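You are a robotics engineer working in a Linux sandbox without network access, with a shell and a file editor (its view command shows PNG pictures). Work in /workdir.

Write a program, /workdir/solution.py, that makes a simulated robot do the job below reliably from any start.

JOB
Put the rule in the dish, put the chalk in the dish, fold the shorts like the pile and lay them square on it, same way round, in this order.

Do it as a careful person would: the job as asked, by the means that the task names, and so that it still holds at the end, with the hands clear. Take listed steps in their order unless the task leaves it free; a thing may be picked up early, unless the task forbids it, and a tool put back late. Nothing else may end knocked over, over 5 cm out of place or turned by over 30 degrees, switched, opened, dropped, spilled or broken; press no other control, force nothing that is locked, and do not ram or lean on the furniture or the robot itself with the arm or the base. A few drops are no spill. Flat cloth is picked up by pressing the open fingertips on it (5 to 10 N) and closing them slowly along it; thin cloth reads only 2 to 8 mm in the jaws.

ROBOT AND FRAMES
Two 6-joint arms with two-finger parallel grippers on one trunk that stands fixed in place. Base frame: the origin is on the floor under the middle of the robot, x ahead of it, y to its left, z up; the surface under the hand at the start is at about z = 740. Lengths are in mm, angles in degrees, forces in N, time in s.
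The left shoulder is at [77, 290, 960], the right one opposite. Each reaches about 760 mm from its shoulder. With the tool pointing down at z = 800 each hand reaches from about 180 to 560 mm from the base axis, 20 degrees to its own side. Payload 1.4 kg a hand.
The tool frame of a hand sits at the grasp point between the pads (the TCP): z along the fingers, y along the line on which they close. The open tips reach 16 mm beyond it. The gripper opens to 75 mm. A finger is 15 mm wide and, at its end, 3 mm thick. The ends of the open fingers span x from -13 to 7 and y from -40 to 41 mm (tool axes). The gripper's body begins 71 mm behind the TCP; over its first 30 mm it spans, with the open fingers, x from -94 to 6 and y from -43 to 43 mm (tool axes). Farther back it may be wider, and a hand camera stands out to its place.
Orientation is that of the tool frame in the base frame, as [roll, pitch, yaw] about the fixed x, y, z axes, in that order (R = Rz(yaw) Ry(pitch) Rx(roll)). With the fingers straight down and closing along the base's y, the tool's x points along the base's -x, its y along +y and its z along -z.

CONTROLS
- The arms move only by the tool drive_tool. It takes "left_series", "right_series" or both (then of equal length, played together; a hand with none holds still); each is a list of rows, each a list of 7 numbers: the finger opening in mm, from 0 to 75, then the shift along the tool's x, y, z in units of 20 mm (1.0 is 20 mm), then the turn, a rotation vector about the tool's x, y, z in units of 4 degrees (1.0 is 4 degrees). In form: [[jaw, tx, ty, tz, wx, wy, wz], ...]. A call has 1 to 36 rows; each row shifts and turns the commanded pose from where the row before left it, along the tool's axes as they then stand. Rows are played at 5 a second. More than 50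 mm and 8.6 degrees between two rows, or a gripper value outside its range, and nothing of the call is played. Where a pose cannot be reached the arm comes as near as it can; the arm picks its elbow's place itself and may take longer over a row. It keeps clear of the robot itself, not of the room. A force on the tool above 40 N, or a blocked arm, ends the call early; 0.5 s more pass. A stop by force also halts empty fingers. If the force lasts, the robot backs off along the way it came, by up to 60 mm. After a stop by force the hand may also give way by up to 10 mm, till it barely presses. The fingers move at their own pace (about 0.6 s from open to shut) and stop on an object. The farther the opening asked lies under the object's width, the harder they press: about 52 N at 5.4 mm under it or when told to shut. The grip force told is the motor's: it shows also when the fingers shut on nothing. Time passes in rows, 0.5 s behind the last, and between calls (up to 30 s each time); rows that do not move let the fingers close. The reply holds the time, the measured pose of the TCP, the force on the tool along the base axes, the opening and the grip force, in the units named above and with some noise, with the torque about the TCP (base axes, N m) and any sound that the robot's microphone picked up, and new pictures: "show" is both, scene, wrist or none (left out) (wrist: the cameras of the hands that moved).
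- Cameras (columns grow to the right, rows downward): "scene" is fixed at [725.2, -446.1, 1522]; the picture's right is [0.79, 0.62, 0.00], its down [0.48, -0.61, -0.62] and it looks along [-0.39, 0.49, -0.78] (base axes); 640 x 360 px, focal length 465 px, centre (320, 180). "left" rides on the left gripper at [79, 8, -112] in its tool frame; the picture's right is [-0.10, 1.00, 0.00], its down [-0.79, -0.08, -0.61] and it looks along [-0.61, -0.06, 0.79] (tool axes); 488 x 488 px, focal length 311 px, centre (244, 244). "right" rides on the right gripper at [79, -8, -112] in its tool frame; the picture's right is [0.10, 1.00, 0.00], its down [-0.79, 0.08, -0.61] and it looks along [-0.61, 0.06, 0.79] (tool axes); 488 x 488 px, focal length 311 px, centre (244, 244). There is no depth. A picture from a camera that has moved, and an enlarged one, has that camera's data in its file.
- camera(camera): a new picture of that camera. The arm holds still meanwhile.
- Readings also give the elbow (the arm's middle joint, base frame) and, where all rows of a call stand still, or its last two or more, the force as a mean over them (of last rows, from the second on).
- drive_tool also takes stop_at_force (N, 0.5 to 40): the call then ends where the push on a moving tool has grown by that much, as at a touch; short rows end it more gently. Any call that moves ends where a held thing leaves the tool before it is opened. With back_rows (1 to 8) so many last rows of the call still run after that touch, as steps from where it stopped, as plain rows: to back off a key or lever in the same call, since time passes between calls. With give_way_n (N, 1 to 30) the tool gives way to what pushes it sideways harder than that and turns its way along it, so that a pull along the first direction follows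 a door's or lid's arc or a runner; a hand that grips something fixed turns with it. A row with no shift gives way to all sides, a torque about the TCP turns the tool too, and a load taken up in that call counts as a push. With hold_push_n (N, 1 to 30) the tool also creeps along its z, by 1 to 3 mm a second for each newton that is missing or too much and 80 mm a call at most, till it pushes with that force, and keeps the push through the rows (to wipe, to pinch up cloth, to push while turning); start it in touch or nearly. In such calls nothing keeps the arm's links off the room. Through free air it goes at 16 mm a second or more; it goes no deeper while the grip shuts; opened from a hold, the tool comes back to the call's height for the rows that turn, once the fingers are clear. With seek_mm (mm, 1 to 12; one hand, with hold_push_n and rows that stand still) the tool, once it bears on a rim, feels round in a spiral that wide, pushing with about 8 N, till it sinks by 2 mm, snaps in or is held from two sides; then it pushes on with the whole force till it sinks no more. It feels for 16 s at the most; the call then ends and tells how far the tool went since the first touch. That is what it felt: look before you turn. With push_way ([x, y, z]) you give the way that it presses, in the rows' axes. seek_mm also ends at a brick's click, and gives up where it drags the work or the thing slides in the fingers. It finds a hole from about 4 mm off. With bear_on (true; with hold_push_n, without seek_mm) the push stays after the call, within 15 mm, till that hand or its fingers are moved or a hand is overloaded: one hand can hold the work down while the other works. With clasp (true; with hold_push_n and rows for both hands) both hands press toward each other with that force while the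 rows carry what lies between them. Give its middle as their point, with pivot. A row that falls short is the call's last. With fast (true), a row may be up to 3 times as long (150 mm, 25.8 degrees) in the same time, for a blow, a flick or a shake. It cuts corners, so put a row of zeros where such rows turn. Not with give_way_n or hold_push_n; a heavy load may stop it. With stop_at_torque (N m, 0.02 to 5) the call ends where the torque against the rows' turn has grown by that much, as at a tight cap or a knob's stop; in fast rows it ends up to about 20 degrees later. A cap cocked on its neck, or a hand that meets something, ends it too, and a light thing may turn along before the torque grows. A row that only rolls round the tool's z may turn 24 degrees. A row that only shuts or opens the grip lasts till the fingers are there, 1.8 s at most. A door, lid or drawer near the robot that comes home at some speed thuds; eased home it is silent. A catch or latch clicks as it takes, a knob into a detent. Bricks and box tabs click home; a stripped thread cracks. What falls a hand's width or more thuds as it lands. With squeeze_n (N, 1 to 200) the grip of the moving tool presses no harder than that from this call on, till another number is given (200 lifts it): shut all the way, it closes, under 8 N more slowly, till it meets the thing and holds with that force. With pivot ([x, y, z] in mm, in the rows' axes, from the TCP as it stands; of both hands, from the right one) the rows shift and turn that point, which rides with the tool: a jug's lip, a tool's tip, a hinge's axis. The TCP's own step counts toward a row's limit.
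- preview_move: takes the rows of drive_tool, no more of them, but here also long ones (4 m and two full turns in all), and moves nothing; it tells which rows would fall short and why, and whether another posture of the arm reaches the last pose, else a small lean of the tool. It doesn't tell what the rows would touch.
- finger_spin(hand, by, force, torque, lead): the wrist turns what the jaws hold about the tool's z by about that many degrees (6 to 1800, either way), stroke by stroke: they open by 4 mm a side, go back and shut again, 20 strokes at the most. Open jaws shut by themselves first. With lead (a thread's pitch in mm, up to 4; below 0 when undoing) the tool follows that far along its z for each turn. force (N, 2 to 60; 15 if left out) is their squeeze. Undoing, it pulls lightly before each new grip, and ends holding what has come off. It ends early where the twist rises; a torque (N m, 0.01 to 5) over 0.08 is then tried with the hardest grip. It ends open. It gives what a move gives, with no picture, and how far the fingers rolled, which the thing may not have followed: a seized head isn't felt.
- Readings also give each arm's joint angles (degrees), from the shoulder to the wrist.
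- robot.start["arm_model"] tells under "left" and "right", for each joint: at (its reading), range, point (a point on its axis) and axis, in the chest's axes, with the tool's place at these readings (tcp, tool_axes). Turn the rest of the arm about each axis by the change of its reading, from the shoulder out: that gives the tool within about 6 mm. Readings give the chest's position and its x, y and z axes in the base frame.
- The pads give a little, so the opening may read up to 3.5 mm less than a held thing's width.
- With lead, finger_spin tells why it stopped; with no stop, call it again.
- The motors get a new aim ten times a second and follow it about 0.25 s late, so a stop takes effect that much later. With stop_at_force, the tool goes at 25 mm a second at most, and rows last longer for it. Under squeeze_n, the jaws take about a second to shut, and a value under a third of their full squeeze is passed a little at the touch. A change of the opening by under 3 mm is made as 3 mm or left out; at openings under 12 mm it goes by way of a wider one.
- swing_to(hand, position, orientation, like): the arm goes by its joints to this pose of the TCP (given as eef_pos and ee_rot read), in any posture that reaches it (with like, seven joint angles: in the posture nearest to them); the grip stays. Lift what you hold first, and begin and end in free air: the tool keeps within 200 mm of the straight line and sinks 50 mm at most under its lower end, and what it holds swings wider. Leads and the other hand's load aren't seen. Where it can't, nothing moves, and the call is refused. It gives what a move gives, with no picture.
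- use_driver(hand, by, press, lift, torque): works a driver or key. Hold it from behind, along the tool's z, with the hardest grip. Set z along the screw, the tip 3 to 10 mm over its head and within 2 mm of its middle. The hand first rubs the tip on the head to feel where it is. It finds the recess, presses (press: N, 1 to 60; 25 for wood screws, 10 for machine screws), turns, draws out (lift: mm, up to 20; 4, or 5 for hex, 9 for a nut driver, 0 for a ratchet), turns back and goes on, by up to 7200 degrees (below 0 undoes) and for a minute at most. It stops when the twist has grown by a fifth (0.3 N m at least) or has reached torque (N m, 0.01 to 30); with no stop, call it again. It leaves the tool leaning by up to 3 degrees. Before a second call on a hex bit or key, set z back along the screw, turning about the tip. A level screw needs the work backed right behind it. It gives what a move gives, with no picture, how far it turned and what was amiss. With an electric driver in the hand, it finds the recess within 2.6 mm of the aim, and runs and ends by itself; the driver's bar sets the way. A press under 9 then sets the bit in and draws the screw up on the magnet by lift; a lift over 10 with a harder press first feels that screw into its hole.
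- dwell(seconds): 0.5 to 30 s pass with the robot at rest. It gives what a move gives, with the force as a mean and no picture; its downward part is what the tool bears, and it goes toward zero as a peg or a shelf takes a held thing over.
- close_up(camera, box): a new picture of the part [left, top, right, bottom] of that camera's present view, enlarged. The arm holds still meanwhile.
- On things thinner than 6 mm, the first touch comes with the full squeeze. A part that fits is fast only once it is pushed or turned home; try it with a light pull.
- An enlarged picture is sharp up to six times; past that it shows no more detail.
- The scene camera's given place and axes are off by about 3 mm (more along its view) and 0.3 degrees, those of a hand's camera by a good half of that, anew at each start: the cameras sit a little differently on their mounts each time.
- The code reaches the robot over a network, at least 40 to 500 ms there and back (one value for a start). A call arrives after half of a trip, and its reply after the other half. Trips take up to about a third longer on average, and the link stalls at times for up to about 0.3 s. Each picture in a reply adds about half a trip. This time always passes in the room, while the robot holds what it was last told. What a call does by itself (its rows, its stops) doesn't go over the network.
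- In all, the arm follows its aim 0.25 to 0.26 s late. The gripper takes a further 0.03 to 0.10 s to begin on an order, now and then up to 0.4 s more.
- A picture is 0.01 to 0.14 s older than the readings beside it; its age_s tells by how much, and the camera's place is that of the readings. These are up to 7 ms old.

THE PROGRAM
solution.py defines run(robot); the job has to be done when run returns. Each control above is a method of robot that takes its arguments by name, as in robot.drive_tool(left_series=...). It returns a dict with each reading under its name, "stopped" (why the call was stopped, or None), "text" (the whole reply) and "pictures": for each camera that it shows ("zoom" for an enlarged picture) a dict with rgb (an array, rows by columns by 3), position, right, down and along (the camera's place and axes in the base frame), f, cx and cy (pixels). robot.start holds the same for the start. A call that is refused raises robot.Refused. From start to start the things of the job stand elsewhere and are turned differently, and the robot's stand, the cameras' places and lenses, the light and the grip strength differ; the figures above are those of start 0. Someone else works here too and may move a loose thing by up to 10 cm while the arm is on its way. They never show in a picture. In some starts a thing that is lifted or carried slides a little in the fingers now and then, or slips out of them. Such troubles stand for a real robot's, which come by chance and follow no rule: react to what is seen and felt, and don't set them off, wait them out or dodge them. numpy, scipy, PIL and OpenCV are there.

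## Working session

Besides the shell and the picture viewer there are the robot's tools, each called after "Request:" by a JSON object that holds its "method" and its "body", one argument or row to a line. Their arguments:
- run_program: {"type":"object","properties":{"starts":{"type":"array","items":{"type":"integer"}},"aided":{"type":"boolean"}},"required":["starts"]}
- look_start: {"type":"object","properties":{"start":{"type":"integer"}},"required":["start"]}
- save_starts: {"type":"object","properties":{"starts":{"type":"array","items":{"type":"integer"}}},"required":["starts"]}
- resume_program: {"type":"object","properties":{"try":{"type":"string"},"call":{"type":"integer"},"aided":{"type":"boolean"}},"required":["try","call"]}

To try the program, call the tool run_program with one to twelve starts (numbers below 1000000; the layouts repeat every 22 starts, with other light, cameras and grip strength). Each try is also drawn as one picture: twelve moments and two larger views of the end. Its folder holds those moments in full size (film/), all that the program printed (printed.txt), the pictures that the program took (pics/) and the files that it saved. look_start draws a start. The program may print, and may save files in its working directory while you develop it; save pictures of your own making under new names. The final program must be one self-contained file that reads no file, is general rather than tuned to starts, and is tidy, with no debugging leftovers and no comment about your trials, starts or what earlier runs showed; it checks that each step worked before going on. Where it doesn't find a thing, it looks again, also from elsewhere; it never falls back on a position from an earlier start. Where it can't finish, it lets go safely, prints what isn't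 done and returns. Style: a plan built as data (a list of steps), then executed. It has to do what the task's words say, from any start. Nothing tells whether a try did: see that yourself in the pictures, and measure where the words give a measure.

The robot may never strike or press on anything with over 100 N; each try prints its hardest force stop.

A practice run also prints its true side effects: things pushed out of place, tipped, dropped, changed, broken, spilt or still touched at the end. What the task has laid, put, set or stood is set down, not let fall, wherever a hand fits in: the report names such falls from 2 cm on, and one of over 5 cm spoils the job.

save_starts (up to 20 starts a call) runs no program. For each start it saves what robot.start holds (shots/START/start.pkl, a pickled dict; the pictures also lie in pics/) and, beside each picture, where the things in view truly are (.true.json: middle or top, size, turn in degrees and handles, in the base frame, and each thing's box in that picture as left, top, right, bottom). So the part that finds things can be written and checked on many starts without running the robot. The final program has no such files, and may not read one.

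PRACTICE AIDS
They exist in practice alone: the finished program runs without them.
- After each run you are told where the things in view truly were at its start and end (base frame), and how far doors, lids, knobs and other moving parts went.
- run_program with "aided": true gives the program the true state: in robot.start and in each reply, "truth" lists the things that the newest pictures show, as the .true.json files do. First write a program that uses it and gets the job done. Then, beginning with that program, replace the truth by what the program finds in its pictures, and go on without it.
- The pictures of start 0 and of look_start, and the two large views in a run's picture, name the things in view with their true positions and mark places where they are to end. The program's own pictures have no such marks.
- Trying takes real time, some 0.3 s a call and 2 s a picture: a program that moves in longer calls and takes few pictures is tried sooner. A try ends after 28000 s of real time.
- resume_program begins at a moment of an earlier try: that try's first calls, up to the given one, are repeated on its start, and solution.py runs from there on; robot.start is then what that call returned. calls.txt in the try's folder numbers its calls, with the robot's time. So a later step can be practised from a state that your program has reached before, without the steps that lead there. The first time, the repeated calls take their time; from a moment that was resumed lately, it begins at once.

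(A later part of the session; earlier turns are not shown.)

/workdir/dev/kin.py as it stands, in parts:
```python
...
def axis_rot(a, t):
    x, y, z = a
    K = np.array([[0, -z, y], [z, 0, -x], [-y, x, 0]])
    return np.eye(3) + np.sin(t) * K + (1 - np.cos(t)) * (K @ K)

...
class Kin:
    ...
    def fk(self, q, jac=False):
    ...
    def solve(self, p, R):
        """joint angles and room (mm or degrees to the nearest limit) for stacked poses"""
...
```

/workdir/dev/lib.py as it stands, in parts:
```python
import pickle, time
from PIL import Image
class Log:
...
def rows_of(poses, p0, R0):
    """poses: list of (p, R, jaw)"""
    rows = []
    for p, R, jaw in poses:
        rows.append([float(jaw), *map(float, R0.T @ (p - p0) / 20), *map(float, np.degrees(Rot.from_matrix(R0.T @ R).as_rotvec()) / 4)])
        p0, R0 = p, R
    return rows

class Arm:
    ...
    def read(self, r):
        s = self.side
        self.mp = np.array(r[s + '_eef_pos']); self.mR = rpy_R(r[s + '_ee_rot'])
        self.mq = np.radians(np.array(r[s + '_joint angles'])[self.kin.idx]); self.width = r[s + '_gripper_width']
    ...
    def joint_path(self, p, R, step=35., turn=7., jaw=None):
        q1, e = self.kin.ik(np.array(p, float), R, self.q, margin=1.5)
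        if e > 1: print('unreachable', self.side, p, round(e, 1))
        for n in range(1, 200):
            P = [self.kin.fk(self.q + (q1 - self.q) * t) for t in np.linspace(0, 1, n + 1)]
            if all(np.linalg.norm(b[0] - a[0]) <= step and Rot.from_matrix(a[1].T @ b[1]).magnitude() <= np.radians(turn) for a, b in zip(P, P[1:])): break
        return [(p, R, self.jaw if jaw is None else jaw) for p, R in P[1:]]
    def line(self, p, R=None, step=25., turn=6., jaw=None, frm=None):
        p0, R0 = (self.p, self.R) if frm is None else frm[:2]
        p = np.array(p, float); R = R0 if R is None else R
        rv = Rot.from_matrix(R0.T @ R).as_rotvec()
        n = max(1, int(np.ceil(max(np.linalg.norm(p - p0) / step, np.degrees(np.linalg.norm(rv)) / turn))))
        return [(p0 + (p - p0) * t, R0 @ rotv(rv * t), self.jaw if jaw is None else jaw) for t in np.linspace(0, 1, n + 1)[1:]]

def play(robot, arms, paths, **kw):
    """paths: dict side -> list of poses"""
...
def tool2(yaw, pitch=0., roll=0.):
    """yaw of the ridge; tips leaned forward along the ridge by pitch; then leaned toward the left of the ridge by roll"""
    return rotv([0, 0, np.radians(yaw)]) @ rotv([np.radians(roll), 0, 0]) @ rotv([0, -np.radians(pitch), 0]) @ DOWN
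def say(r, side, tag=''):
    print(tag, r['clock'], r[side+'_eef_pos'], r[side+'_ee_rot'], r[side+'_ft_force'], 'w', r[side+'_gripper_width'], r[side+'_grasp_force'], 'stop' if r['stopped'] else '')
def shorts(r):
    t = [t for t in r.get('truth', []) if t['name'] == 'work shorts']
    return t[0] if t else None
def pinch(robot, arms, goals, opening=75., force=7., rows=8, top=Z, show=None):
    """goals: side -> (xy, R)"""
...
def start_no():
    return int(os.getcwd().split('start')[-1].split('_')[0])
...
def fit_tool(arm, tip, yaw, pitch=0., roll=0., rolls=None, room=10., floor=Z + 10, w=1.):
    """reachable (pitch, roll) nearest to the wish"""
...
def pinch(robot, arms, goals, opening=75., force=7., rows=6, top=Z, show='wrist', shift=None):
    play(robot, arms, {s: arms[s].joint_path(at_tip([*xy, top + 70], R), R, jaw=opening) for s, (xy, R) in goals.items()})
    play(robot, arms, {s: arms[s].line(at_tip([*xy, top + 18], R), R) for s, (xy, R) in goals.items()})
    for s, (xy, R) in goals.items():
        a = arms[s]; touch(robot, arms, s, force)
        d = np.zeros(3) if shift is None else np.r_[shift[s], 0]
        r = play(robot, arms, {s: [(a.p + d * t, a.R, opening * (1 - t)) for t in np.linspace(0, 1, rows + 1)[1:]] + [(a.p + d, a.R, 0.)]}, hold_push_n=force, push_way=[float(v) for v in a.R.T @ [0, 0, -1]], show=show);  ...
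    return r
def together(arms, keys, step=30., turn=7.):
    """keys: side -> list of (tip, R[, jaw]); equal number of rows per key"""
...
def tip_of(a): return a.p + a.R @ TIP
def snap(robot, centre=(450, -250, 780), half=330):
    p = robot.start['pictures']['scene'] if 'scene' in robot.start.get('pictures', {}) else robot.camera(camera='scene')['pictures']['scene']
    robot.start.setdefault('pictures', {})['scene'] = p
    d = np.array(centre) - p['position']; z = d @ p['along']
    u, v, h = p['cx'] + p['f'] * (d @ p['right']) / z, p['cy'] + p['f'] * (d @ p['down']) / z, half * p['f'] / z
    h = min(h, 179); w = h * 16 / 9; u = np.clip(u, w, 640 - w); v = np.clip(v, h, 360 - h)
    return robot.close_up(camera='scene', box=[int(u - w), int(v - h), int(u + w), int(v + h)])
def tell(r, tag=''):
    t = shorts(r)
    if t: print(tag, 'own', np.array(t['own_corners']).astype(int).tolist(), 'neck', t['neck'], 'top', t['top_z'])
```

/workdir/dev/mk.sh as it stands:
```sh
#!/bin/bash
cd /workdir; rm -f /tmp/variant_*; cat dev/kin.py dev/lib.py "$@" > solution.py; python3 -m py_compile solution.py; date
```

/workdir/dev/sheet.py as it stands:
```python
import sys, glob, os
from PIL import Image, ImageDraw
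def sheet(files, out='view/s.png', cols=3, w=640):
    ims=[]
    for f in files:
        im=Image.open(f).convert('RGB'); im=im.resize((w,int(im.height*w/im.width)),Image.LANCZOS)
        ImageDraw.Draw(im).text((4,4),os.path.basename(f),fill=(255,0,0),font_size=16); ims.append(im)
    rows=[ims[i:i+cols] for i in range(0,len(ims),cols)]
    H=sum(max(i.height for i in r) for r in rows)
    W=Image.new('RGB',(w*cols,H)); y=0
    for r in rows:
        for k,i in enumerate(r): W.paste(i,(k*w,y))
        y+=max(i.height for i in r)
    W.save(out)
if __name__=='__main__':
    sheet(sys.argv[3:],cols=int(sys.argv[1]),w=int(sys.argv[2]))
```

View /workdir/view/s.png

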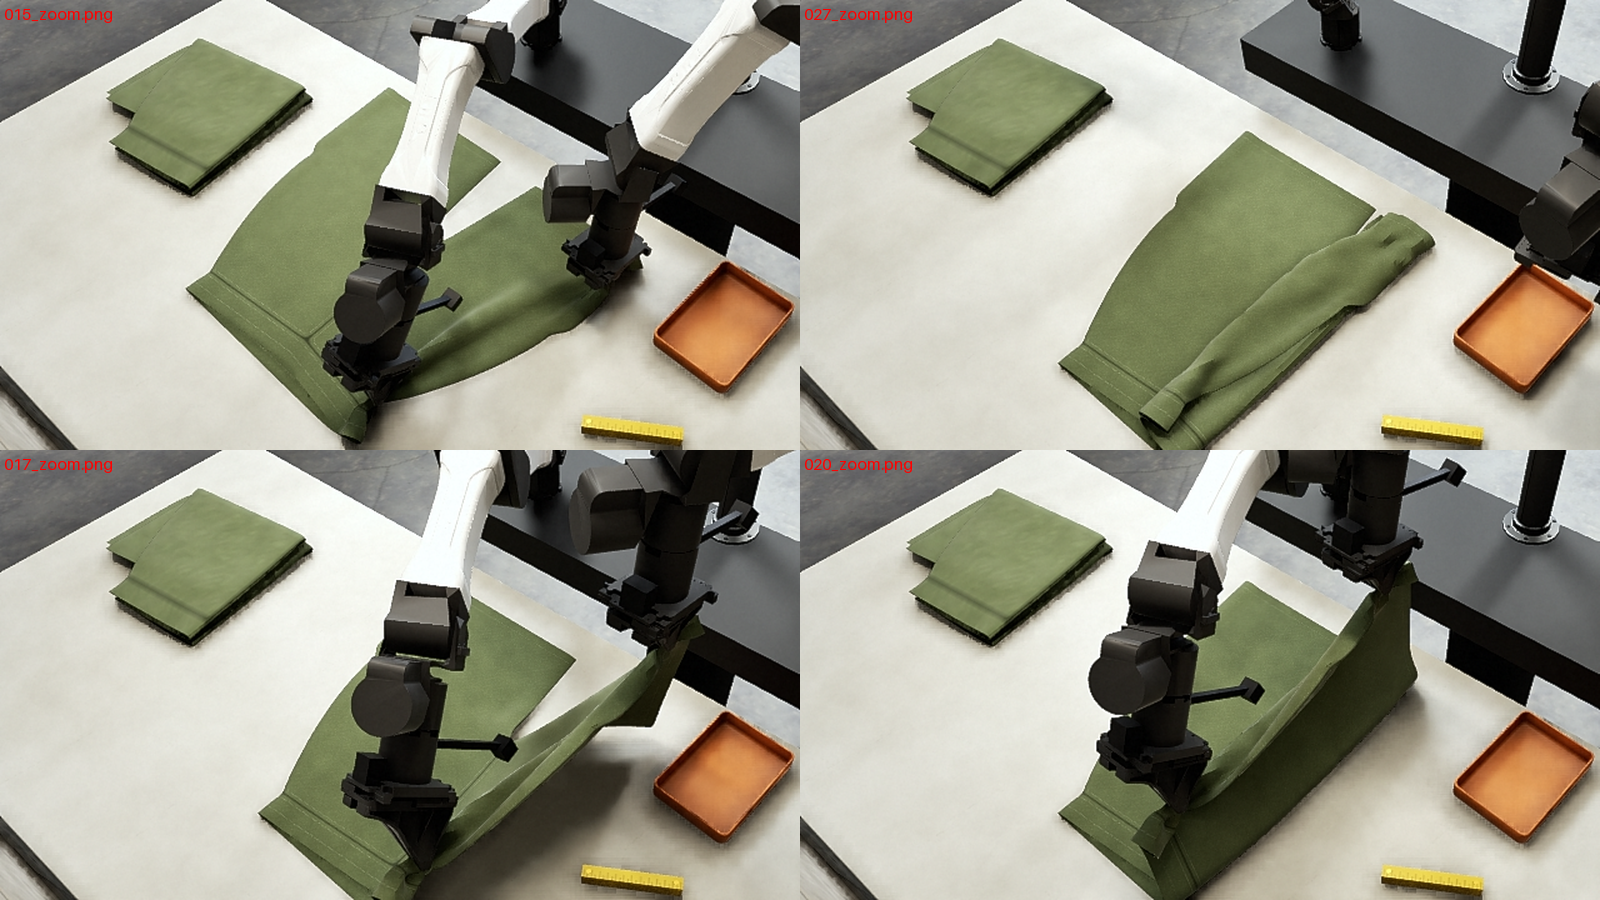

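```bash
cd /workdir; cat > dev/e5.py <<'E'
import re
def body(robot, arms):
    L, R = arms['left'], arms['right']
    rng = np.random.default_rng(start_no())
    out = []
    rposes = {15: [([650, -80, 880], tool2(-5, 35)), ([650, -200, 800], tool2(-5, 35, 30))], 46: [([470, -280, 790], tool2(-90, 10)), ([470, -280, 960], tool2(-90, 30))],
              3: [([470, -280, 790], tool2(-90, 40)), ([400, -280, 850], tool2(-90, 40, 50))], 33: [([650, 0, 900], tool2(0, 55)), ([470, -280, 790], tool2(90, 0))]}[start_no()]
    play(robot, arms, {'left': L.joint_path([350, 200, 900], tool2(0))})
    for p, Rr in rposes:
        play(robot, arms, {'right': R.joint_path(p, Rr)})
        for k in range(60):
            for _ in range(200):
                if start_no() in (15, 33) and p[0] > 600: g = np.array([rng.uniform(280, 450), rng.uniform(-350, -80), rng.uniform(780, 1020)]); Rg = tool2(rng.uniform(-20, 20), rng.uniform(-20, 20), rng.uniform(-80, 0))
                else: g = np.array(p) + [rng.uniform(-40, 40), rng.uniform(30, 120), rng.uniform(-20, 20)]; Rg = tool2(rng.choice([-90, -90, -70, 60]), rng.uniform(-10, 50), rng.uniform(-10, 50))
                if L.kin.solve(g, Rg)[1] > 5: break
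            q1 = L.kin.solve(g, Rg)[0]
            ts = np.r_[np.linspace(0, .5, 8)[1:], np.linspace(.5, 1, 29)[1:]]
            qs = [L.q + (q1 - L.q) * t for t in ts]
            path = [(*L.kin.fk(q), 75.) for q in qs]
            try: r = robot.robot.preview_move(left_series=rows_of(path, L.p, L.R))
            except robot.Refused as e: out.append((R.mq, qs, 'refused ' + str(e))); continue
            out.append((R.mq.copy(), qs, r['text']))
    pickle.dump(out, open('prev.pkl', 'wb'))
E
dev/mk.sh dev/e5.py
```

```text
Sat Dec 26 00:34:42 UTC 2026
```

Request:
{"method": "run_program", "body": {
  "starts": [15,46,3,33],
  "aided": true
}}

```text
start 15: the program ran to its end; ended at 33 s after 123 calls; force stops 0; side effects: none; picture: runs/013_start15/film.png
truly, at the start (base frame, mm): rule middle [545.0, 255.0, 751.0], turned 124.0 degrees; crew dish top [301.0, 183.0, 744.0], turned -90.0 degrees; chalk middle [520.0, 63.0, 751.0], turned -24.0 degrees; work shorts middle [468.0, -260.0, 743.0], its own corners (two of the hem, then the upper outer ends) [[259.0, 77.0, 746.0], [203.0, -555.0, 746.0], [691.0, -479.0, 747.0], [725.0, -87.0, 751.0]], the middle of its top edge [709.0, -281.0, 742.0], 100% lying open; dish middle [301.0, 183.0, 754.0], turned -90.0 degrees
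truly, at the end (base frame, mm): rule middle [545.0, 255.0, 751.0], turned 124.0 degrees; crew dish top [301.0, 183.0, 744.0], turned -90.0 degrees; chalk middle [520.0, 63.0, 751.0], turned -24.0 degrees; work shorts middle [468.0, -260.0, 743.0], its own corners (two of the hem, then the upper outer ends) [[259.0, 77.0, 746.0], [203.0, -555.0, 746.0], [691.0, -479.0, 747.0], [725.0, -87.0, 751.0]], the middle of its top edge [709.0, -281.0, 742.0], 100% lying open; dish middle [301.0, 183.0, 754.0], turned -90.0 degrees
unreachable right [650, -80, 880] 228.1

start 46: the program ran to its end; ended at 46 s after 123 calls; force stops 0; side effects: none; picture: runs/013_start46/film.png
truly, at the start (base frame, mm): rule middle [495.0, 193.0, 751.0], turned -60.0 degrees; crew dish top [293.0, 205.0, 744.0], turned -95.0 degrees; chalk middle [626.0, 181.0, 751.0], turned 99.0 degrees; work shorts middle [468.0, -260.0, 743.0], its own corners (two of the hem, then the upper outer ends) [[259.0, 77.0, 746.0], [203.0, -555.0, 746.0], [691.0, -479.0, 747.0], [725.0, -87.0, 751.0]], the middle of its top edge [709.0, -281.0, 742.0], 100% lying open; dish middle [293.0, 205.0, 754.0], turned -95.0 degrees
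truly, at the end (base frame, mm): rule middle [495.0, 193.0, 751.0], turned -60.0 degrees; crew dish top [293.0, 205.0, 744.0], turned -95.0 degrees; chalk middle [626.0, 181.0, 751.0], turned 99.0 degrees; work shorts middle [468.0, -260.0, 743.0], its own corners (two of the hem, then the upper outer ends) [[259.0, 77.0, 746.0], [203.0, -555.0, 746.0], [691.0, -479.0, 747.0], [725.0, -87.0, 751.0]], the middle of its top edge [709.0, -281.0, 742.0], 100% lying open; dish middle [293.0, 205.0, 754.0], turned -95.0 degrees
unreachable right [470, -280, 960] 1.0

start 3: the program ran to its end; ended at 47 s after 123 calls; force stops 0; side effects: none; picture: runs/013_start3/film.png
truly, at the start (base frame, mm): rule middle [464.0, 37.0, 751.0], turned 145.0 degrees; crew dish top [281.0, 158.0, 744.0], turned -112.0 degrees; chalk middle [546.0, 201.0, 751.0], turned -170.0 degrees; work shorts middle [418.0, -310.0, 743.0], its own corners (two of the hem, then the upper outer ends) [[209.0, 27.0, 746.0], [153.0, -605.0, 746.0], [641.0, -529.0, 747.0], [675.0, -137.0, 751.0]], the middle of its top edge [659.0, -331.0, 742.0], 100% lying open; dish middle [281.0, 158.0, 754.0], turned -112.0 degrees
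truly, at the end (base frame, mm): rule middle [464.0, 37.0, 751.0], turned 145.0 degrees; crew dish top [281.0, 158.0, 744.0], turned -112.0 degrees; chalk middle [546.0, 201.0, 751.0], turned -170.0 degrees; work shorts middle [418.0, -310.0, 743.0], its own corners (two of the hem, then the upper outer ends) [[209.0, 27.0, 746.0], [153.0, -605.0, 746.0], [641.0, -529.0, 747.0], [675.0, -137.0, 751.0]], the middle of its top edge [659.0, -331.0, 742.0], 100% lying open; dish middle [281.0, 158.0, 754.0], turned -112.0 degrees

start 33: the program ran to its end; ended at 24 s after 123 calls; force stops 0; side effects: none; picture: runs/013_start33/film.png
truly, at the start (base frame, mm): rule middle [431.0, 55.0, 751.0], turned -59.0 degrees; crew dish top [268.0, 128.0, 744.0], turned -81.0 degrees; chalk middle [546.0, 156.0, 751.0], turned 177.0 degrees; work shorts middle [418.0, -310.0, 743.0], its own corners (two of the hem, then the upper outer ends) [[209.0, 27.0, 746.0], [153.0, -605.0, 746.0], [641.0, -528.0, 747.0], [675.0, -137.0, 751.0]], the middle of its top edge [659.0, -331.0, 742.0], 100% lying open; dish middle [268.0, 128.0, 754.0], turned -81.0 degrees
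truly, at the end (base frame, mm): rule middle [431.0, 55.0, 751.0], turned -59.0 degrees; crew dish top [268.0, 128.0, 744.0], turned -81.0 degrees; chalk middle [546.0, 156.0, 751.0], turned 177.0 degrees; work shorts middle [418.0, -310.0, 743.0], its own corners (two of the hem, then the upper outer ends) [[209.0, 27.0, 746.0], [153.0, -605.0, 746.0], [641.0, -528.0, 747.0], [675.0, -137.0, 751.0]], the middle of its top edge [659.0, -331.0, 742.0], 100% lying open; dish middle [268.0, 128.0, 754.0], turned -81.0 degrees
```

```bash
cd /workdir; python3 - <<'E'
import pickle,re,collections
for s in (15,46,3,33):
    o=pickle.load(open(f'runs/013_start{s}/prev.pkl','rb'))
    c=collections.Counter(re.sub(r'[\d.]+','N',t)[:110] for _,_,t in o)
    print(s,c.most_common(4))
print([t for _,_,t in o if 'other' in t][0])
E
```

```text
15 [('every row is in reach', 78), ('left hand would fall short: row N, N, N, N, N, N, N, N, N, N, N (row N: the arm would meet the other arm; shor', 5), ('left hand would fall short: row N, N (row N: the arm would meet the other arm; short by N mm and N degrees; no', 5), ('left hand would fall short: row N, N, N, N, N, N, N, N, N, N, N, N, N, N, N, N (row N: the arm would meet the ', 4)]
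46 [('every row is in reach', 112), ('left hand would fall short: row N (row N: the arm would meet the other arm; short by N mm and N degrees; no cl', 3), ('left hand would fall short: row N, N, N (row N: the arm would meet the other arm; short by N mm and N degrees;', 2), ('left hand would fall short: row N, N (row N: the arm would meet the other arm; short by N mm and N degrees; no', 2)]
3 [('every row is in reach', 22), ('left hand would fall short: row N, N, N, N, N, N, N, N, N, N, N (row N: the arm would meet the other arm; shor', 13), ('left hand would fall short: row N, N, N, N, N, N, N, N, N, N, N, N, N (row N: the arm would meet the other arm', 12), ('left hand would fall short: row N, N, N, N, N, N, N, N, N (row N: the arm would meet the other arm; short by N', 11)]
33 [('every row is in reach', 50), ('left hand would fall short: row N, N, N, N, N, N, N, N, N, N, N, N, N, N, N, N, N, N, N, N, N, N, N, N, N, N, ', 28), ('left hand would fall short: row N, N, N, N, N (row N: the arm would meet the other arm; short by N mm and N de', 4), ('left hand would fall short: row N, N, N, N, N, N, N, N, N, N (row N: the arm would meet the other arm; short b', 3)]
left hand would fall short: row 7, 8, 9, 10, 11, 12, 13, 14, 15, 16, 17, 18, 19, 20, 21, 22, 23, 24, 25, 26, 27, 28, 29, 30, 31, 32, 33, 34, 35 (row 7: the arm would meet the other arm; short by 21.0 mm and 3.0 degrees; no clear posture reaches the last pose from here)
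```

```bash
cd /workdir; cat > dev/t4.py <<'E'
import pickle,re,sys,numpy as np
sys.path.insert(0,'dev')
from kin import *
from scipy.optimize import minimize
def skel(k,q):
    p,R,_,P=k.fk(q,True)
    w=p+R@k.wrist
    seg=lambda a,b,n: a+(b-a)*np.linspace(0,1,n)[:,None]
    T=lambda pts: p+np.array(pts,float)@R.T
    return [seg(P[1],P[2],8),seg(P[2],P[3],8),seg(P[3],w,3),T([[-44,0,-166],[-44,0,-130]]),T([[-44,0,-95],[-70,0,-90],[-20,0,-90]]),T([[79,0,-115],[30,0,-120]]),T([[0,0,0],[-10,0,-40]])]
D=[];Y=[]
for s in (15,46,3,33):
    st=pickle.load(open(f'runs/013_start{s}/log.pkl','rb'))[0][2]
    kl,kr=Kin(st,'left'),Kin(st,'right')
    for qr,qs,t in pickle.load(open(f'runs/013_start{s}/prev.pkl','rb')):
        m=re.search(r'\(row (\d+): the arm would meet the other',t)
        if m: n=int(m.group(1))-1; items=[(n,1),(n-1,0)]
        elif t.startswith('every'): items=[(len(qs)-1,0)]
        else: continue
        B=skel(kr,qr)
        for i,y in items:
            A=skel(kl,qs[i]); D.append([[np.linalg.norm(a[:,None]-b[None],axis=-1).min() for b in B] for a in A]); Y.append(y)
D=np.array(D);Y=np.array(Y);print(len(Y),Y.sum())
def gap(r): return (D-r[:,None]-r[None,:]).reshape(len(D),-1).min(1)
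def loss(r):
    g=gap(r); return np.log1p(np.exp(np.where(Y==1,g,-g)/4)).sum()+1e-3*((r-45)**2).sum()
r=minimize(loss,np.full(7,45.),method='Powell').x; g=gap(r)
print(r.round(1), 'hit gaps',np.percentile(g[Y==1],[0,10,50,90,100]).round(),'free gaps',np.percentile(g[Y==0],[0,5,10,50]).round())
import collections
print(collections.Counter([tuple(map(int,np.unravel_index((d-r[:,None]-r[None,:]).argmin(),(7,7)))) for d in D[Y==1]]))
E
python3 dev/t4.py
```

```text
692 215
[79.5 57.  65.7 48.6  9.6 -0.8 23.1] hit gaps [-34. -14.  -1.  16.  42.] free gaps [-30.  -7.  -4.  13.]
Counter({(2, 2): 106, (3, 2): 42, (6, 5): 24, (2, 1): 12, (6, 0): 6, (3, 1): 5, (3, 5): 5, (2, 0): 5, (4, 2): 4, (2, 5): 3, (6, 1): 3})
```

```bash
cd /workdir; cat >> dev/t4.py <<'E'
print(np.percentile(D[Y==1].reshape(Y.sum(),-1).min(1),[0,10,50,90,100]).round(), np.percentile(D[Y==0].reshape((1-Y).sum(),-1).min(1),[0,1,10,50]).round())
# richer model: spheres with free places in link frames
def frames(k,q):
    R=np.eye(3);t=np.zeros(3);F=[]
    for a,p,d in zip(k.axis,k.point,q-k.at):
        Ri=axis_rot(a,d); t=t+R@(p-Ri@p); R=R@Ri; F.append((R@p+t,R@a))
    return F
print(kl.point, kl.axis, np.degrees(kl.lim))
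E
python3 dev/t4.py
```

```text
692 215
[79.5 57.  65.7 48.6  9.6 -0.8 23.1] hit gaps [-34. -14.  -1.  16.  42.] free gaps [-30.  -7.  -4.  13.]
Counter({(2, 2): 106, (3, 2): 42, (6, 5): 24, (2, 1): 12, (6, 0): 6, (3, 1): 5, (3, 5): 5, (2, 0): 5, (4, 2): 4, (2, 5): 3, (6, 1): 3})
[  5.  28.  58.  99. 136.] [ 4. 15. 30. 65.]
[[  60.   300.   919.1]
 [  76.3  288.4  960. ]
 [ 163.1  226.3 1201.5]
 [ 368.2   79.7 1193.8]
 [ 400.7   56.5 1120. ]
 [ 368.9   79.5 1084.5]] [[ 0.          0.         -1.        ]
 [ 0.58147465  0.81356453  0.        ]
 [ 0.58147465  0.81356453  0.        ]
 [ 0.58147465  0.81356453  0.        ]
 [ 0.81359357 -0.5813954   0.00669995]
 [-0.00969952 -0.0019999   0.99995096]] [[-148.  173.]
 [ -88.  118.]
 [   2.  175.]
 [ -88.   88.]
 [   2.  178.]
 [-118.  118.]]
```

```bash
cd /workdir; python3 - <<'E'
s=open('dev/lib.py').read()
s=s.replace("import pickle, time\n","import pickle, time, builtins\n_log=open('my.txt','a')\ndef print(*a): builtins.print(*a,file=_log,flush=True)\n",1)
s+='''
def spheres(k, q):
    p, R, _, P = k.fk(q, True); w = p + R @ k.wrist
    seg = lambda a, b, n: a + (b - a) * np.linspace(0, 1, n)[:, None]
    T = lambda pts: p + np.array(pts, float) @ R.T
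    parts = [(seg(P[1], P[2], 7), 60), (seg(P[2], P[3], 7), 55), (seg(P[3], w, 3), 70), (T([[-44, 0, -130]]), 55), (T([[-66, 0, -90], [-22, 0, -90]]), 48), (T([[82, 0, -120]]), 35), (T([[35, 0, -125]]), 20), (T([[0, 0, 0], [-10, 0, -40]]), 22)]
    return np.vstack([a for a, _ in parts]), np.concatenate([[r] * len(a) for a, r in parts])
def gap(arms, poses):
    (a, ra), (b, rb) = [spheres(arms[s].kin, arms[s].kin.solve(*poses[s][:2])[0]) for s in ('left', 'right')]
    return (np.linalg.norm(a[:, None] - b[None], axis=-1) - ra[:, None] - rb[None]).min()
def report(arms, paths, tag=''):
    n = len(paths['left'])
    print(tag, 'gap', [int(gap(arms, {s: paths[s][i] for s in paths})) for i in range(n)])
    for s in paths: print('  room', s, [int(arms[s].kin.solve(p, R)[1]) for p, R, _ in paths[s]])
'''
open('dev/lib.py','w').write(s)
E
cat > dev/e6.py <<'E'
edge = lambda u: np.interp(u, [-195, -125, -25, 0, 50, 112, 183, 240, 285], [317, 312, 300, 286, 279, 262, 233, 198, 196])
def axes(ang): return np.array([np.cos(ang), np.sin(ang)]), np.array([-np.sin(ang), np.cos(ang)])
def S1(robot, arms, opening=75., uL=-135, uR=215, e=15, shift=0., target=(455, -35), rollR=40, bulge=.12, dry=False):
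    L, R = arms['left'], arms['right']
    o = np.array(shorts(robot.start)['centre'][:2]) - [468, -260]
    U, V = axes(np.radians(-5)); C = np.array([425, -257]) + o
    u = {'left': uL, 'right': uR}
    goals = {}; s_ = {}; pitch0 = {}
    for s in u:
        xy = C + U * u[s] + V * (edge(u[s]) + e - opening / 2)
        Rt, pitch0[s], r = fit_tool(arms[s], [*xy, Z], -5, (0 if xy[0] > 300 else -12), 0, rolls=[0.]); print(s, xy, pitch0[s], r)
        goals[s] = (xy, Rt); s_[s] = edge(u[s]) + e - opening
    play(robot, arms, {'left': L.joint_path([330, 250, 950], tool2(0)), 'right': R.joint_path([400, -200, 950], tool2(0, 15))})
    r = pinch(robot, arms, goals, opening, shift={s: -V * shift for s in u}); snap(robot)
    v0 = {s: (tip_of(arms[s])[:2] - C) @ V for s in u}
    C2 = np.array(target, float)
    def keys(pts):
        out = {s: [] for s in u}
        for pt, rl, rr in pts:
            for s, roll, pitch in (('left', rl, -5), ('right', rr, 35)):
                tip = np.r_[pt[s][0] + U * u[s] + V * pt[s][1], Z + pt[s][2]]
                out[s].append((tip, fit_tool(arms[s], tip, -5, pitch, roll)[0]))
        return out
    d = s_['left'] - s_['right']
    def pts(Cc, v, z, ang):
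        a = np.radians(ang)
        return {'left': (Cc, v, z), 'right': (Cc, v - d * np.cos(a), max(8, z - d * np.sin(a)))}
    path = together(arms, keys([(pts(C, v0['left'], 90, 20), -10, 0), (pts((C + C2) / 2, 215, 180, 45), -35, 0), (pts(C2, 165, 245, 62), -50, 10)])); report(arms, path, 'slide')
    r = play(robot, arms, path, show='wrist'); tell(r, 'slid'); snap(robot)
    t = shorts(r); hem, waist = np.array(t['own_corners'][1][:2]), np.array(t['own_corners'][2][:2])
    ang = np.arctan2(*(waist - hem)[::-1]) - np.arctan2(121, 480); print('angle', np.degrees(ang))
    U, V = axes(ang); C3 = (hem + U * 195 + V * 317 + waist - U * 285 + V * 196) / 2; print('C3', C3, 'wanted', C2)
    def tri(t):
        out = {}
        for s in u:
            r_ = s_[s] - 6; k = 1 + bulge * 4 * t * (1 - t)
            out[s] = (C3, -r_ * t * k, 12 + r_ * (1 - t) * k)
        return out
    path = together(arms, keys([(tri(0), -70, 20), (tri(.25), -70, 25), (tri(.5), -65, 30), (tri(.75), -60, rollR)])); report(arms, path, 'over')
    r = play(robot, arms, path, show='wrist'); tell(r, 'mid'); snap(robot)
    path = together(arms, keys([(tri(1), -50, rollR)]), step=15); report(arms, path, 'down')
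    r = play(robot, arms, path, show='wrist'); tell(r, 'down'); snap(robot); say(r, 'left'); say(r, 'right')
    r = play(robot, arms, {s: arms[s].line(arms[s].p + [0, 0, 14], jaw=40.) * 4 for s in u}, show='wrist')
    r = play(robot, arms, {s: arms[s].line(arms[s].p - arms[s].R[:, 2] * 50 + [0, 0, 40]) for s in u}, show='wrist')
    r = play(robot, arms, {'left': L.joint_path([330, 200, 980], tool2(0, 10))})
    r = play(robot, arms, {'right': R.joint_path([250, -600, 980], tool2(-45, 10))}, show='both'); tell(r, 'end'); snap(robot, (480, -200, 750), 200)

def body(robot, arms):
    S1(robot, arms, **{15: {}, 46: dict(e=30, shift=37.), 3: dict(e=30), 33: dict(e=35, shift=37., uL=-150, uR=240)}[start_no()])
E
dev/mk.sh dev/e6.py
```

```text
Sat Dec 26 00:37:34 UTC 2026
```

Request:
{"method": "run_program", "body": {
  "starts": [15,46,3,33],
  "aided": true
}}

```text
start 15: the program ran to its end; ended at 49 s after 22 calls; force stops 0; side effects: none; picture: runs/014_start15/film.png
truly, at the start (base frame, mm): rule middle [545.0, 255.0, 751.0], turned 124.0 degrees; crew dish top [301.0, 183.0, 744.0], turned -90.0 degrees; chalk middle [520.0, 63.0, 751.0], turned -24.0 degrees; work shorts middle [468.0, -260.0, 743.0], its own corners (two of the hem, then the upper outer ends) [[259.0, 77.0, 746.0], [203.0, -555.0, 746.0], [691.0, -479.0, 747.0], [725.0, -87.0, 751.0]], the middle of its top edge [709.0, -281.0, 742.0], 100% lying open; dish middle [301.0, 183.0, 754.0], turned -90.0 degrees
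truly, at the end (base frame, mm): rule middle [545.0, 255.0, 751.0], turned 124.0 degrees; crew dish top [301.0, 183.0, 744.0], turned -90.0 degrees; chalk middle [520.0, 63.0, 751.0], turned -24.0 degrees; work shorts middle [494.0, -173.0, 746.0], its own corners (two of the hem, then the upper outer ends) [[263.0, -272.0, 762.0], [253.0, -357.0, 743.0], [734.0, -249.0, 745.0], [707.0, -212.0, 778.0]], the middle of its top edge [737.0, -51.0, 745.0], 53% lying open; dish middle [301.0, 183.0, 754.0], turned -90.0 degrees; folded shorts middle [430.0, -796.0, 764.0], turned -89.0 degrees; folded shorts middle [410.0, -799.0, 748.0], turned -91.0 degrees

start 46: the program ran to its end; ended at 44 s after 22 calls; force stops 0; side effects: none; picture: runs/014_start46/film.png
truly, at the start (base frame, mm): rule middle [495.0, 193.0, 751.0], turned -60.0 degrees; crew dish top [293.0, 205.0, 744.0], turned -95.0 degrees; chalk middle [626.0, 181.0, 751.0], turned 99.0 degrees; work shorts middle [468.0, -260.0, 743.0], its own corners (two of the hem, then the upper outer ends) [[259.0, 77.0, 746.0], [203.0, -555.0, 746.0], [691.0, -479.0, 747.0], [725.0, -87.0, 751.0]], the middle of its top edge [709.0, -281.0, 742.0], 100% lying open; dish middle [293.0, 205.0, 754.0], turned -95.0 degrees
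truly, at the end (base frame, mm): rule middle [495.0, 193.0, 751.0], turned -60.0 degrees; crew dish top [293.0, 205.0, 744.0], turned -95.0 degrees; chalk middle [626.0, 181.0, 751.0], turned 99.0 degrees; work shorts middle [477.0, -193.0, 746.0], its own corners (two of the hem, then the upper outer ends) [[254.0, -318.0, 776.0], [229.0, -357.0, 742.0], [716.0, -275.0, 745.0], [684.0, -271.0, 770.0]], the middle of its top edge [727.0, -89.0, 757.0], 51% lying open; dish middle [293.0, 205.0, 754.0], turned -95.0 degrees; folded shorts middle [474.0, -753.0, 764.0], turned -83.0 degrees; folded shorts middle [456.0, -753.0, 748.0], turned -86.0 degrees

start 3: the program ran to its end; ended at 56 s after 22 calls; force stops 0; side effects: none; picture: runs/014_start3/film.png
truly, at the start (base frame, mm): rule middle [464.0, 37.0, 751.0], turned 145.0 degrees; crew dish top [281.0, 158.0, 744.0], turned -112.0 degrees; chalk middle [546.0, 201.0, 751.0], turned -170.0 degrees; work shorts middle [418.0, -310.0, 743.0], its own corners (two of the hem, then the upper outer ends) [[209.0, 27.0, 746.0], [153.0, -605.0, 746.0], [641.0, -529.0, 747.0], [675.0, -137.0, 751.0]], the middle of its top edge [659.0, -331.0, 742.0], 100% lying open; dish middle [281.0, 158.0, 754.0], turned -112.0 degrees
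truly, at the end (base frame, mm): rule middle [464.0, 37.0, 751.0], turned 145.0 degrees; crew dish top [281.0, 158.0, 744.0], turned -112.0 degrees; chalk middle [546.0, 201.0, 751.0], turned -170.0 degrees; work shorts middle [494.0, -169.0, 746.0], its own corners (two of the hem, then the upper outer ends) [[263.0, -271.0, 779.0], [250.0, -348.0, 743.0], [733.0, -251.0, 745.0], [708.0, -222.0, 770.0]], the middle of its top edge [740.0, -54.0, 745.0], 54% lying open; dish middle [281.0, 158.0, 754.0], turned -112.0 degrees; folded shorts middle [414.0, -811.0, 764.0], turned -84.0 degrees; folded shorts middle [395.0, -811.0, 748.0], turned -87.0 degrees

start 33: the program ran to its end; ended at 36 s after 21 calls; force stops 0; side effects: none; picture: runs/014_start33/film.png
truly, at the start (base frame, mm): rule middle [431.0, 55.0, 751.0], turned -59.0 degrees; crew dish top [268.0, 128.0, 744.0], turned -81.0 degrees; chalk middle [546.0, 156.0, 751.0], turned 177.0 degrees; work shorts middle [418.0, -310.0, 743.0], its own corners (two of the hem, then the upper outer ends) [[209.0, 27.0, 746.0], [153.0, -605.0, 746.0], [641.0, -528.0, 747.0], [675.0, -137.0, 751.0]], the middle of its top edge [659.0, -331.0, 742.0], 100% lying open; dish middle [268.0, 128.0, 754.0], turned -81.0 degrees
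truly, at the end (base frame, mm): rule middle [431.0, 55.0, 751.0], turned -59.0 degrees; crew dish top [268.0, 128.0, 744.0], turned -81.0 degrees; chalk middle [546.0, 156.0, 751.0], turned 177.0 degrees; work shorts middle [477.0, -198.0, 746.0], its own corners (two of the hem, then the upper outer ends) [[240.0, -301.0, 760.0], [219.0, -347.0, 742.0], [708.0, -295.0, 745.0], [690.0, -244.0, 774.0]], the middle of its top edge [734.0, -103.0, 753.0], 51% lying open; dish middle [268.0, 128.0, 754.0], turned -81.0 degrees; folded shorts middle [383.0, -818.0, 764.0], turned -83.0 degrees; folded shorts middle [365.0, -818.0, 748.0], turned -86.0 degrees
```

```bash
cd /workdir; for d in runs/014_*; do echo $d; cut -c1-200 $d/my.txt; done; python3 dev/sheet.py 5 400 runs/014_*/pics/*zoom.png
```

```text
runs/014_start15
left [315.80755739  43.87595801] 0.0 0.0
right [655.81561005 -85.6138527 ] 38.0 0.0
touch 2 tipz 743.3 9.9 [313.9, 44.1, 759.3] [-179.3, -0.7, 174.9] [-0.2, 1.1, 9.8] w 74.9 0.1 
shut 18.3 [315.2, 37.2, 758.8] [-178.0, -0.5, 175.2] [-1.7, -0.5, 9.0] w 6.5 16.1 
touch 1 tipz 750.1 21.0 [646.7, -87.0, 762.7] [-179.0, 38.1, 175.6] [-9.0, -3.3, 8.6] w 75.0 0.1 
shut 25.5 [653.6, -86.3, 762.0] [-179.3, 40.3, 174.9] [-2.4, -0.4, 10.9] w 3.9 58.1 
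slide gap [75, 78, 83, 94, 105, 108, 111, 115, 119, 124, 129]
  room left [45, 40, 35, 36, 35, 34, 31, 27, 22, 17, 10]
  room right [13, 12, 10, 11, 11, 11, 10, 11, 11, 11, 10]
slid own [[306, 167, 949], [254, -350, 745], [735, -236, 745], [721, 64, 888]] neck [736.0, -39.0, 752.0] top 986.0
angle -0.8150974498427617
C3 [453.15343389 -35.88580072] wanted [455. -35.]
over gap [123, 119, 113, 105, 97, 90, 82, 75, 68, 64, 60, 56, 53, 50, 48, 45, 43]
  room left [16, 23, 28, 25, 24, 23, 25, 27, 29, 31, 33, 35, 37, 39, 41, 42, 44]
  room right [13, 14, 15, 15, 13, 11, 13, 15, 16, 22, 27, 32, 36, 42, 47, 52, 55]
mid own [[282, -213, 770], [255, -348, 744], [736, -233, 745], [708, -149, 782]] neck [736.0, -35.0, 746.0] top 806.0
down gap [42, 41, 40, 39, 39, 38]
  room left [45, 47, 48, 42, 32, 22]
  room right [55, 55, 54, 53, 52, 51]
down own [[283, -259, 749], [262, -367, 742], [738, -235, 745], [708, -166, 766]] neck [732.0, -39.0, 749.0] top 773.0
 36.2 [321.4, -270.7, 768.3] [-127.0, -2.1, 168.9] [-2.3, 5.9, 10.2] w 5.1 7.8 
 36.2 [649.4, -185.7, 758.4] [133.2, 22.2, 152.1] [-2.8, -0.1, 6.1] w 3.9 57.9 
end own [[263, -272, 762], [253, -357, 743], [734, -249, 745], [707, -212, 778]] neck [737.0, -51.0, 745.0] top 778.0
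runs/014_start3
left [267.11489353   8.81887848] -12.0 0.0
right [ 607.12294619 -120.67093223] 22.0 0.0
unreachable right [ 601.15204855 -120.14854638  824.83494167] 11.4
touch 2 tipz 745.5 10.6 [267.9, 8.3, 761.1] [-179.5, -12.8, 175.0] [1.1, 0.5, 8.1] w 75.0 0.2 
shut 18.6 [266.4, 2.8, 759.8] [-177.8, -13.5, 175.1] [0.6, -0.4, 11.6] w 3.9 51.3 
touch 1 tipz 746.2 21.6 [597.9, -121.8, 761.0] [-179.1, 21.9, 175.7] [-9.3, -2.2, 9.0] w 75.0 0.0 
shut 30.0 [600.2, -125.6, 762.0] [-178.4, 22.4, 175.5] [0.6, -1.2, 8.4] w 4.8 14.8 
slide gap [66, 75, 86, 102, 110, 115, 115, 116, 118, 121, 124, 129]
  room left [39, 39, 39, 40, 40, 39, 36, 33, 28, 23, 17, 10]
  room right [25, 39, 52, 42, 32, 21, 10, 11, 12, 12, 12, 10]
slid own [[293, 162, 963], [252, -346, 745], [733, -238, 746], [715, 54, 909]] neck [738.0, -40.0, 747.0] top 992.0
angle -1.4936621189515982
C3 [454.20131404 -34.41416838] wanted [455. -35.]
over gap [125, 121, 115, 108, 100, 93, 85, 78, 71, 66, 62, 59, 55, 52, 50, 47, 45]
  room left [15, 22, 28, 25, 23, 23, 25, 27, 29, 31, 33, 35, 37, 39, 41, 43, 45]
  room right [13, 14, 15, 14, 13, 10, 12, 13, 14, 21, 26, 31, 36, 42, 48, 52, 56]
mid own [[271, -212, 783], [253, -344, 744], [734, -235, 745], [707, -172, 806]] neck [739.0, -38.0, 746.0] top 812.0
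down gap [44, 43, 42, 41, 40, 40]
  room left [46, 47, 45, 35, 25, 14]
  room right [56, 55, 54, 53, 52, 51]
down own [[289, -255, 767], [262, -362, 742], [737, -237, 745], [707, -193, 779]] neck [736.0, -43.0, 750.0] top 783.0
 42.0 [319.2, -286.1, 768.1] [-127.2, -1.3, 168.4] [-2.0, 6.5, 10.2] w 3.7 50.6 
 42.0 [654.0, -200.0, 760.7] [131.7, 23.7, 150.7] [-3.7, 0.5, 4.9] w 4.4 12.5 
end own [[263, -271, 779], [250, -348, 743], [733, -251, 745], [708, -222, 770]] neck [740.0, -54.0, 745.0] top 779.0
runs/014_start33
left [252.70113292  16.17453958] -12.0 0.0
right [ 631.12567525 -133.16131478] 28.0 0.0
touch 1 tipz 744.8 8.1 [254.2, 14.8, 760.4] [-179.4, -12.9, 174.6] [-0.6, 2.9, 10.2] w 74.9 0.1 
shut 10.1 [248.0, -17.7, 760.9] [179.9, -13.8, 174.4] [-1.3, 4.6, 8.9] w 3.4 40.3 
touch 1 tipz 751.5 12.6 [622.7, -132.1, 765.6] [-180.0, 27.9, 175.6] [3.6, 1.9, 10.3] w 74.9 0.1 
shut 14.6 [624.2, -159.9, 766.9] [177.8, 29.0, 174.0] [3.9, 4.4, 9.8] w 6.2 37.0 
slide gap [77, 88, 102, 118, 131, 141, 138, 136, 137, 140, 143, 148, 153]
  room left [37, 38, 39, 41, 42, 42, 40, 38, 34, 29, 24, 18, 11]
  room right [35, 41, 46, 41, 35, 28, 21, 13, 14, 14, 14, 13, 10]
slid own [[289, 148, 966], [223, -354, 745], [707, -279, 745], [719, 34, 854]] neck [727.0, -81.0, 744.0] top 982.0
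angle -5.340112021676181
C3 [444.06716401 -56.92522007] wanted [455. -35.]
over gap [149, 145, 142, 139, 137, 136, 123, 115, 107, 97, 97, 97, 98, 100, 100, 97, 95, 93]
  room left [16, 22, 29, 27, 25, 25, 25, 27, 30, 32, 34, 36, 39, 41, 43, 45, 46, 48]
  room right [14, 16, 18, 18, 17, 16, 13, 14, 14, 14, 20, 24, 29, 32, 38, 43, 47, 49]
mid own [[246, -254, 813], [223, -352, 744], [709, -277, 745], [691, -213, 783]] neck [727.0, -84.0, 750.0] top 825.0
down gap [91, 90, 89, 88, 87, 87]
  room left [49, 51, 52, 47, 36, 25]
  room right [50, 50, 50, 50, 50, 50]
down own [[247, -307, 750], [224, -357, 743], [711, -279, 745], [692, -228, 762]] neck [726.0, -92.0, 756.0] top 772.0
 24.9 [280.4, -305.1, 765.7] [-128.2, -1.7, 170.6] [-2.8, 7.2, 4.1] w 3.1 38.3 
 24.9 [655.2, -239.9, 767.2] [134.5, 24.3, 152.4] [-1.2, 0.9, 6.1] w 5.7 33.9 
end own [[240, -301, 760], [219, -347, 742], [708, -295, 745], [690, -244, 774]] neck [734.0, -103.0, 753.0] top 774.0
runs/014_start46
left [317.11489353  58.81887848] 0.0 0.0
right [657.12294619 -70.67093223] 40.0 0.0
touch 2 tipz 742.0 10.8 [313.7, 58.4, 758.0] [-179.5, -1.0, 174.6] [-1.1, 1.6, 11.3] w 74.8 0.0 
shut 13.1 [311.0, 27.1, 758.9] [179.2, -0.6, 174.1] [-1.4, 4.7, 10.0] w 7.6 6.9 
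touch 1 tipz 748.4 16.1 [645.8, -70.3, 760.7] [-179.5, 40.0, 175.5] [-4.2, -1.2, 10.7] w 74.8 0.1 
shut 18.4 [653.4, -97.5, 761.0] [176.9, 42.6, 172.9] [2.3, 3.9, 8.6] w 3.6 56.2 
slide gap [71, 80, 87, 100, 109, 110, 111, 115, 119, 124, 129]
  room left [43, 39, 34, 36, 35, 34, 31, 27, 22, 17, 10]
  room right [26, 18, 11, 12, 12, 11, 10, 11, 12, 11, 11]
slid own [[322, 181, 960], [234, -364, 745], [714, -266, 745], [713, 54, 883]] neck [724.0, -67.0, 744.0] top 986.0
angle -2.6092350858165765
C3 [440.72356107 -56.71734744] wanted [455. -35.]
over gap [125, 121, 118, 112, 105, 99, 94, 87, 81, 76, 71, 67, 63, 59, 56, 53, 51, 49]
  room left [15, 21, 29, 27, 25, 25, 25, 27, 29, 31, 34, 36, 38, 40, 41, 43, 45, 47]
  room right [14, 16, 17, 17, 16, 14, 12, 17, 22, 26, 34, 41, 48, 54, 60, 63, 61, 58]
mid own [[281, -228, 792], [234, -362, 744], [714, -265, 745], [686, -204, 804]] neck [723.0, -74.0, 756.0] top 824.0
down gap [48, 47, 46, 46, 46, 46]
  room left [48, 50, 44, 35, 26, 16]
  room right [58, 57, 57, 57, 56, 55]
down own [[286, -275, 752], [233, -365, 743], [716, -266, 745], [682, -232, 776]] neck [719.0, -88.0, 764.0] top 779.0
 30.3 [305.8, -310.3, 771.9] [-127.0, -1.1, 172.4] [-4.8, 8.8, 5.0] w 2.4 48.0 
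 30.3 [627.7, -242.6, 758.6] [137.6, 23.0, 152.8] [-5.6, 1.8, 4.5] w 3.6 55.5 
end own [[254, -318, 776], [229, -357, 742], [716, -275, 745], [684, -271, 770]] neck [727.0, -89.0, 757.0] top 776.0
```

View /workdir/view/s.png

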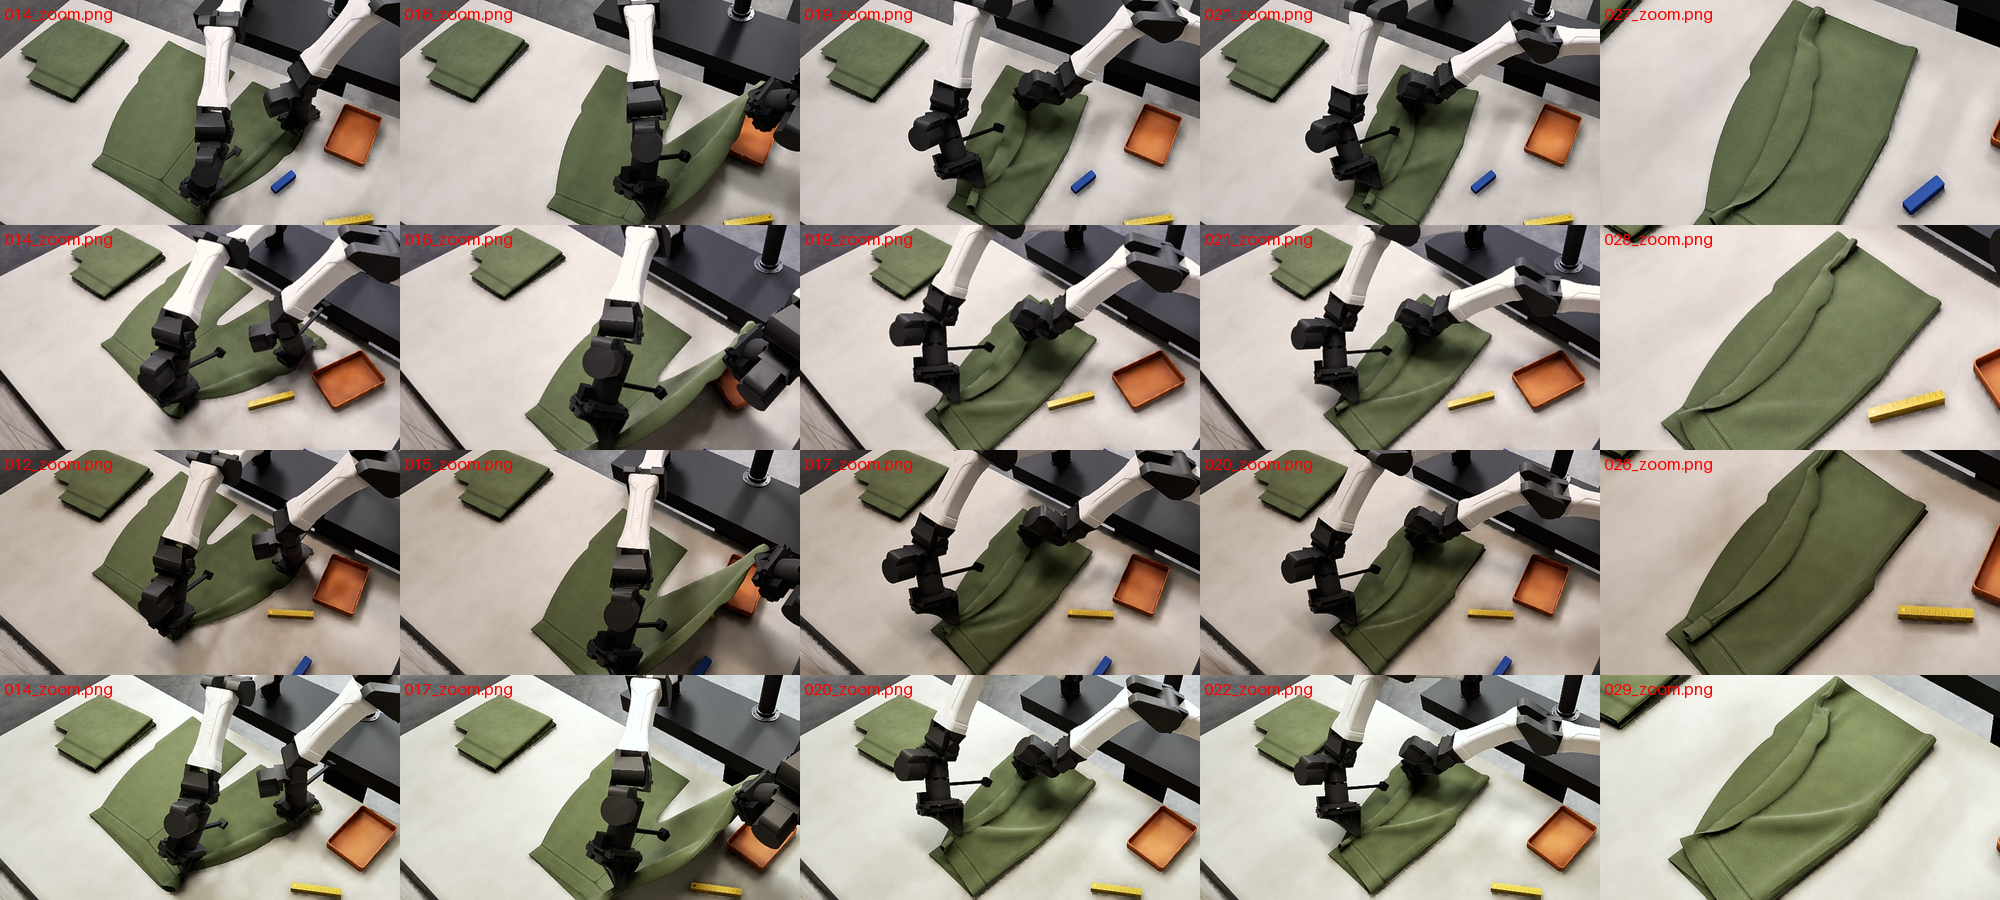

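```bash
cd /workdir; python3 dev/sheet.py 2 900 runs/014_start15/pics/027_zoom.png runs/014_start46/pics/029_zoom.png runs/014_start33/pics/026_zoom.png runs/014_start3/pics/028_zoom.png; cp view/s.png view/s2.png;  python3 dev/sheet.py 7 280 $(ls runs/014_start{15,33}/pics/*left.png | grep -v 000_) $(ls runs/014_start{15,33}/pics/*right.png | grep -v 000_)
```

```text
(no output)
```

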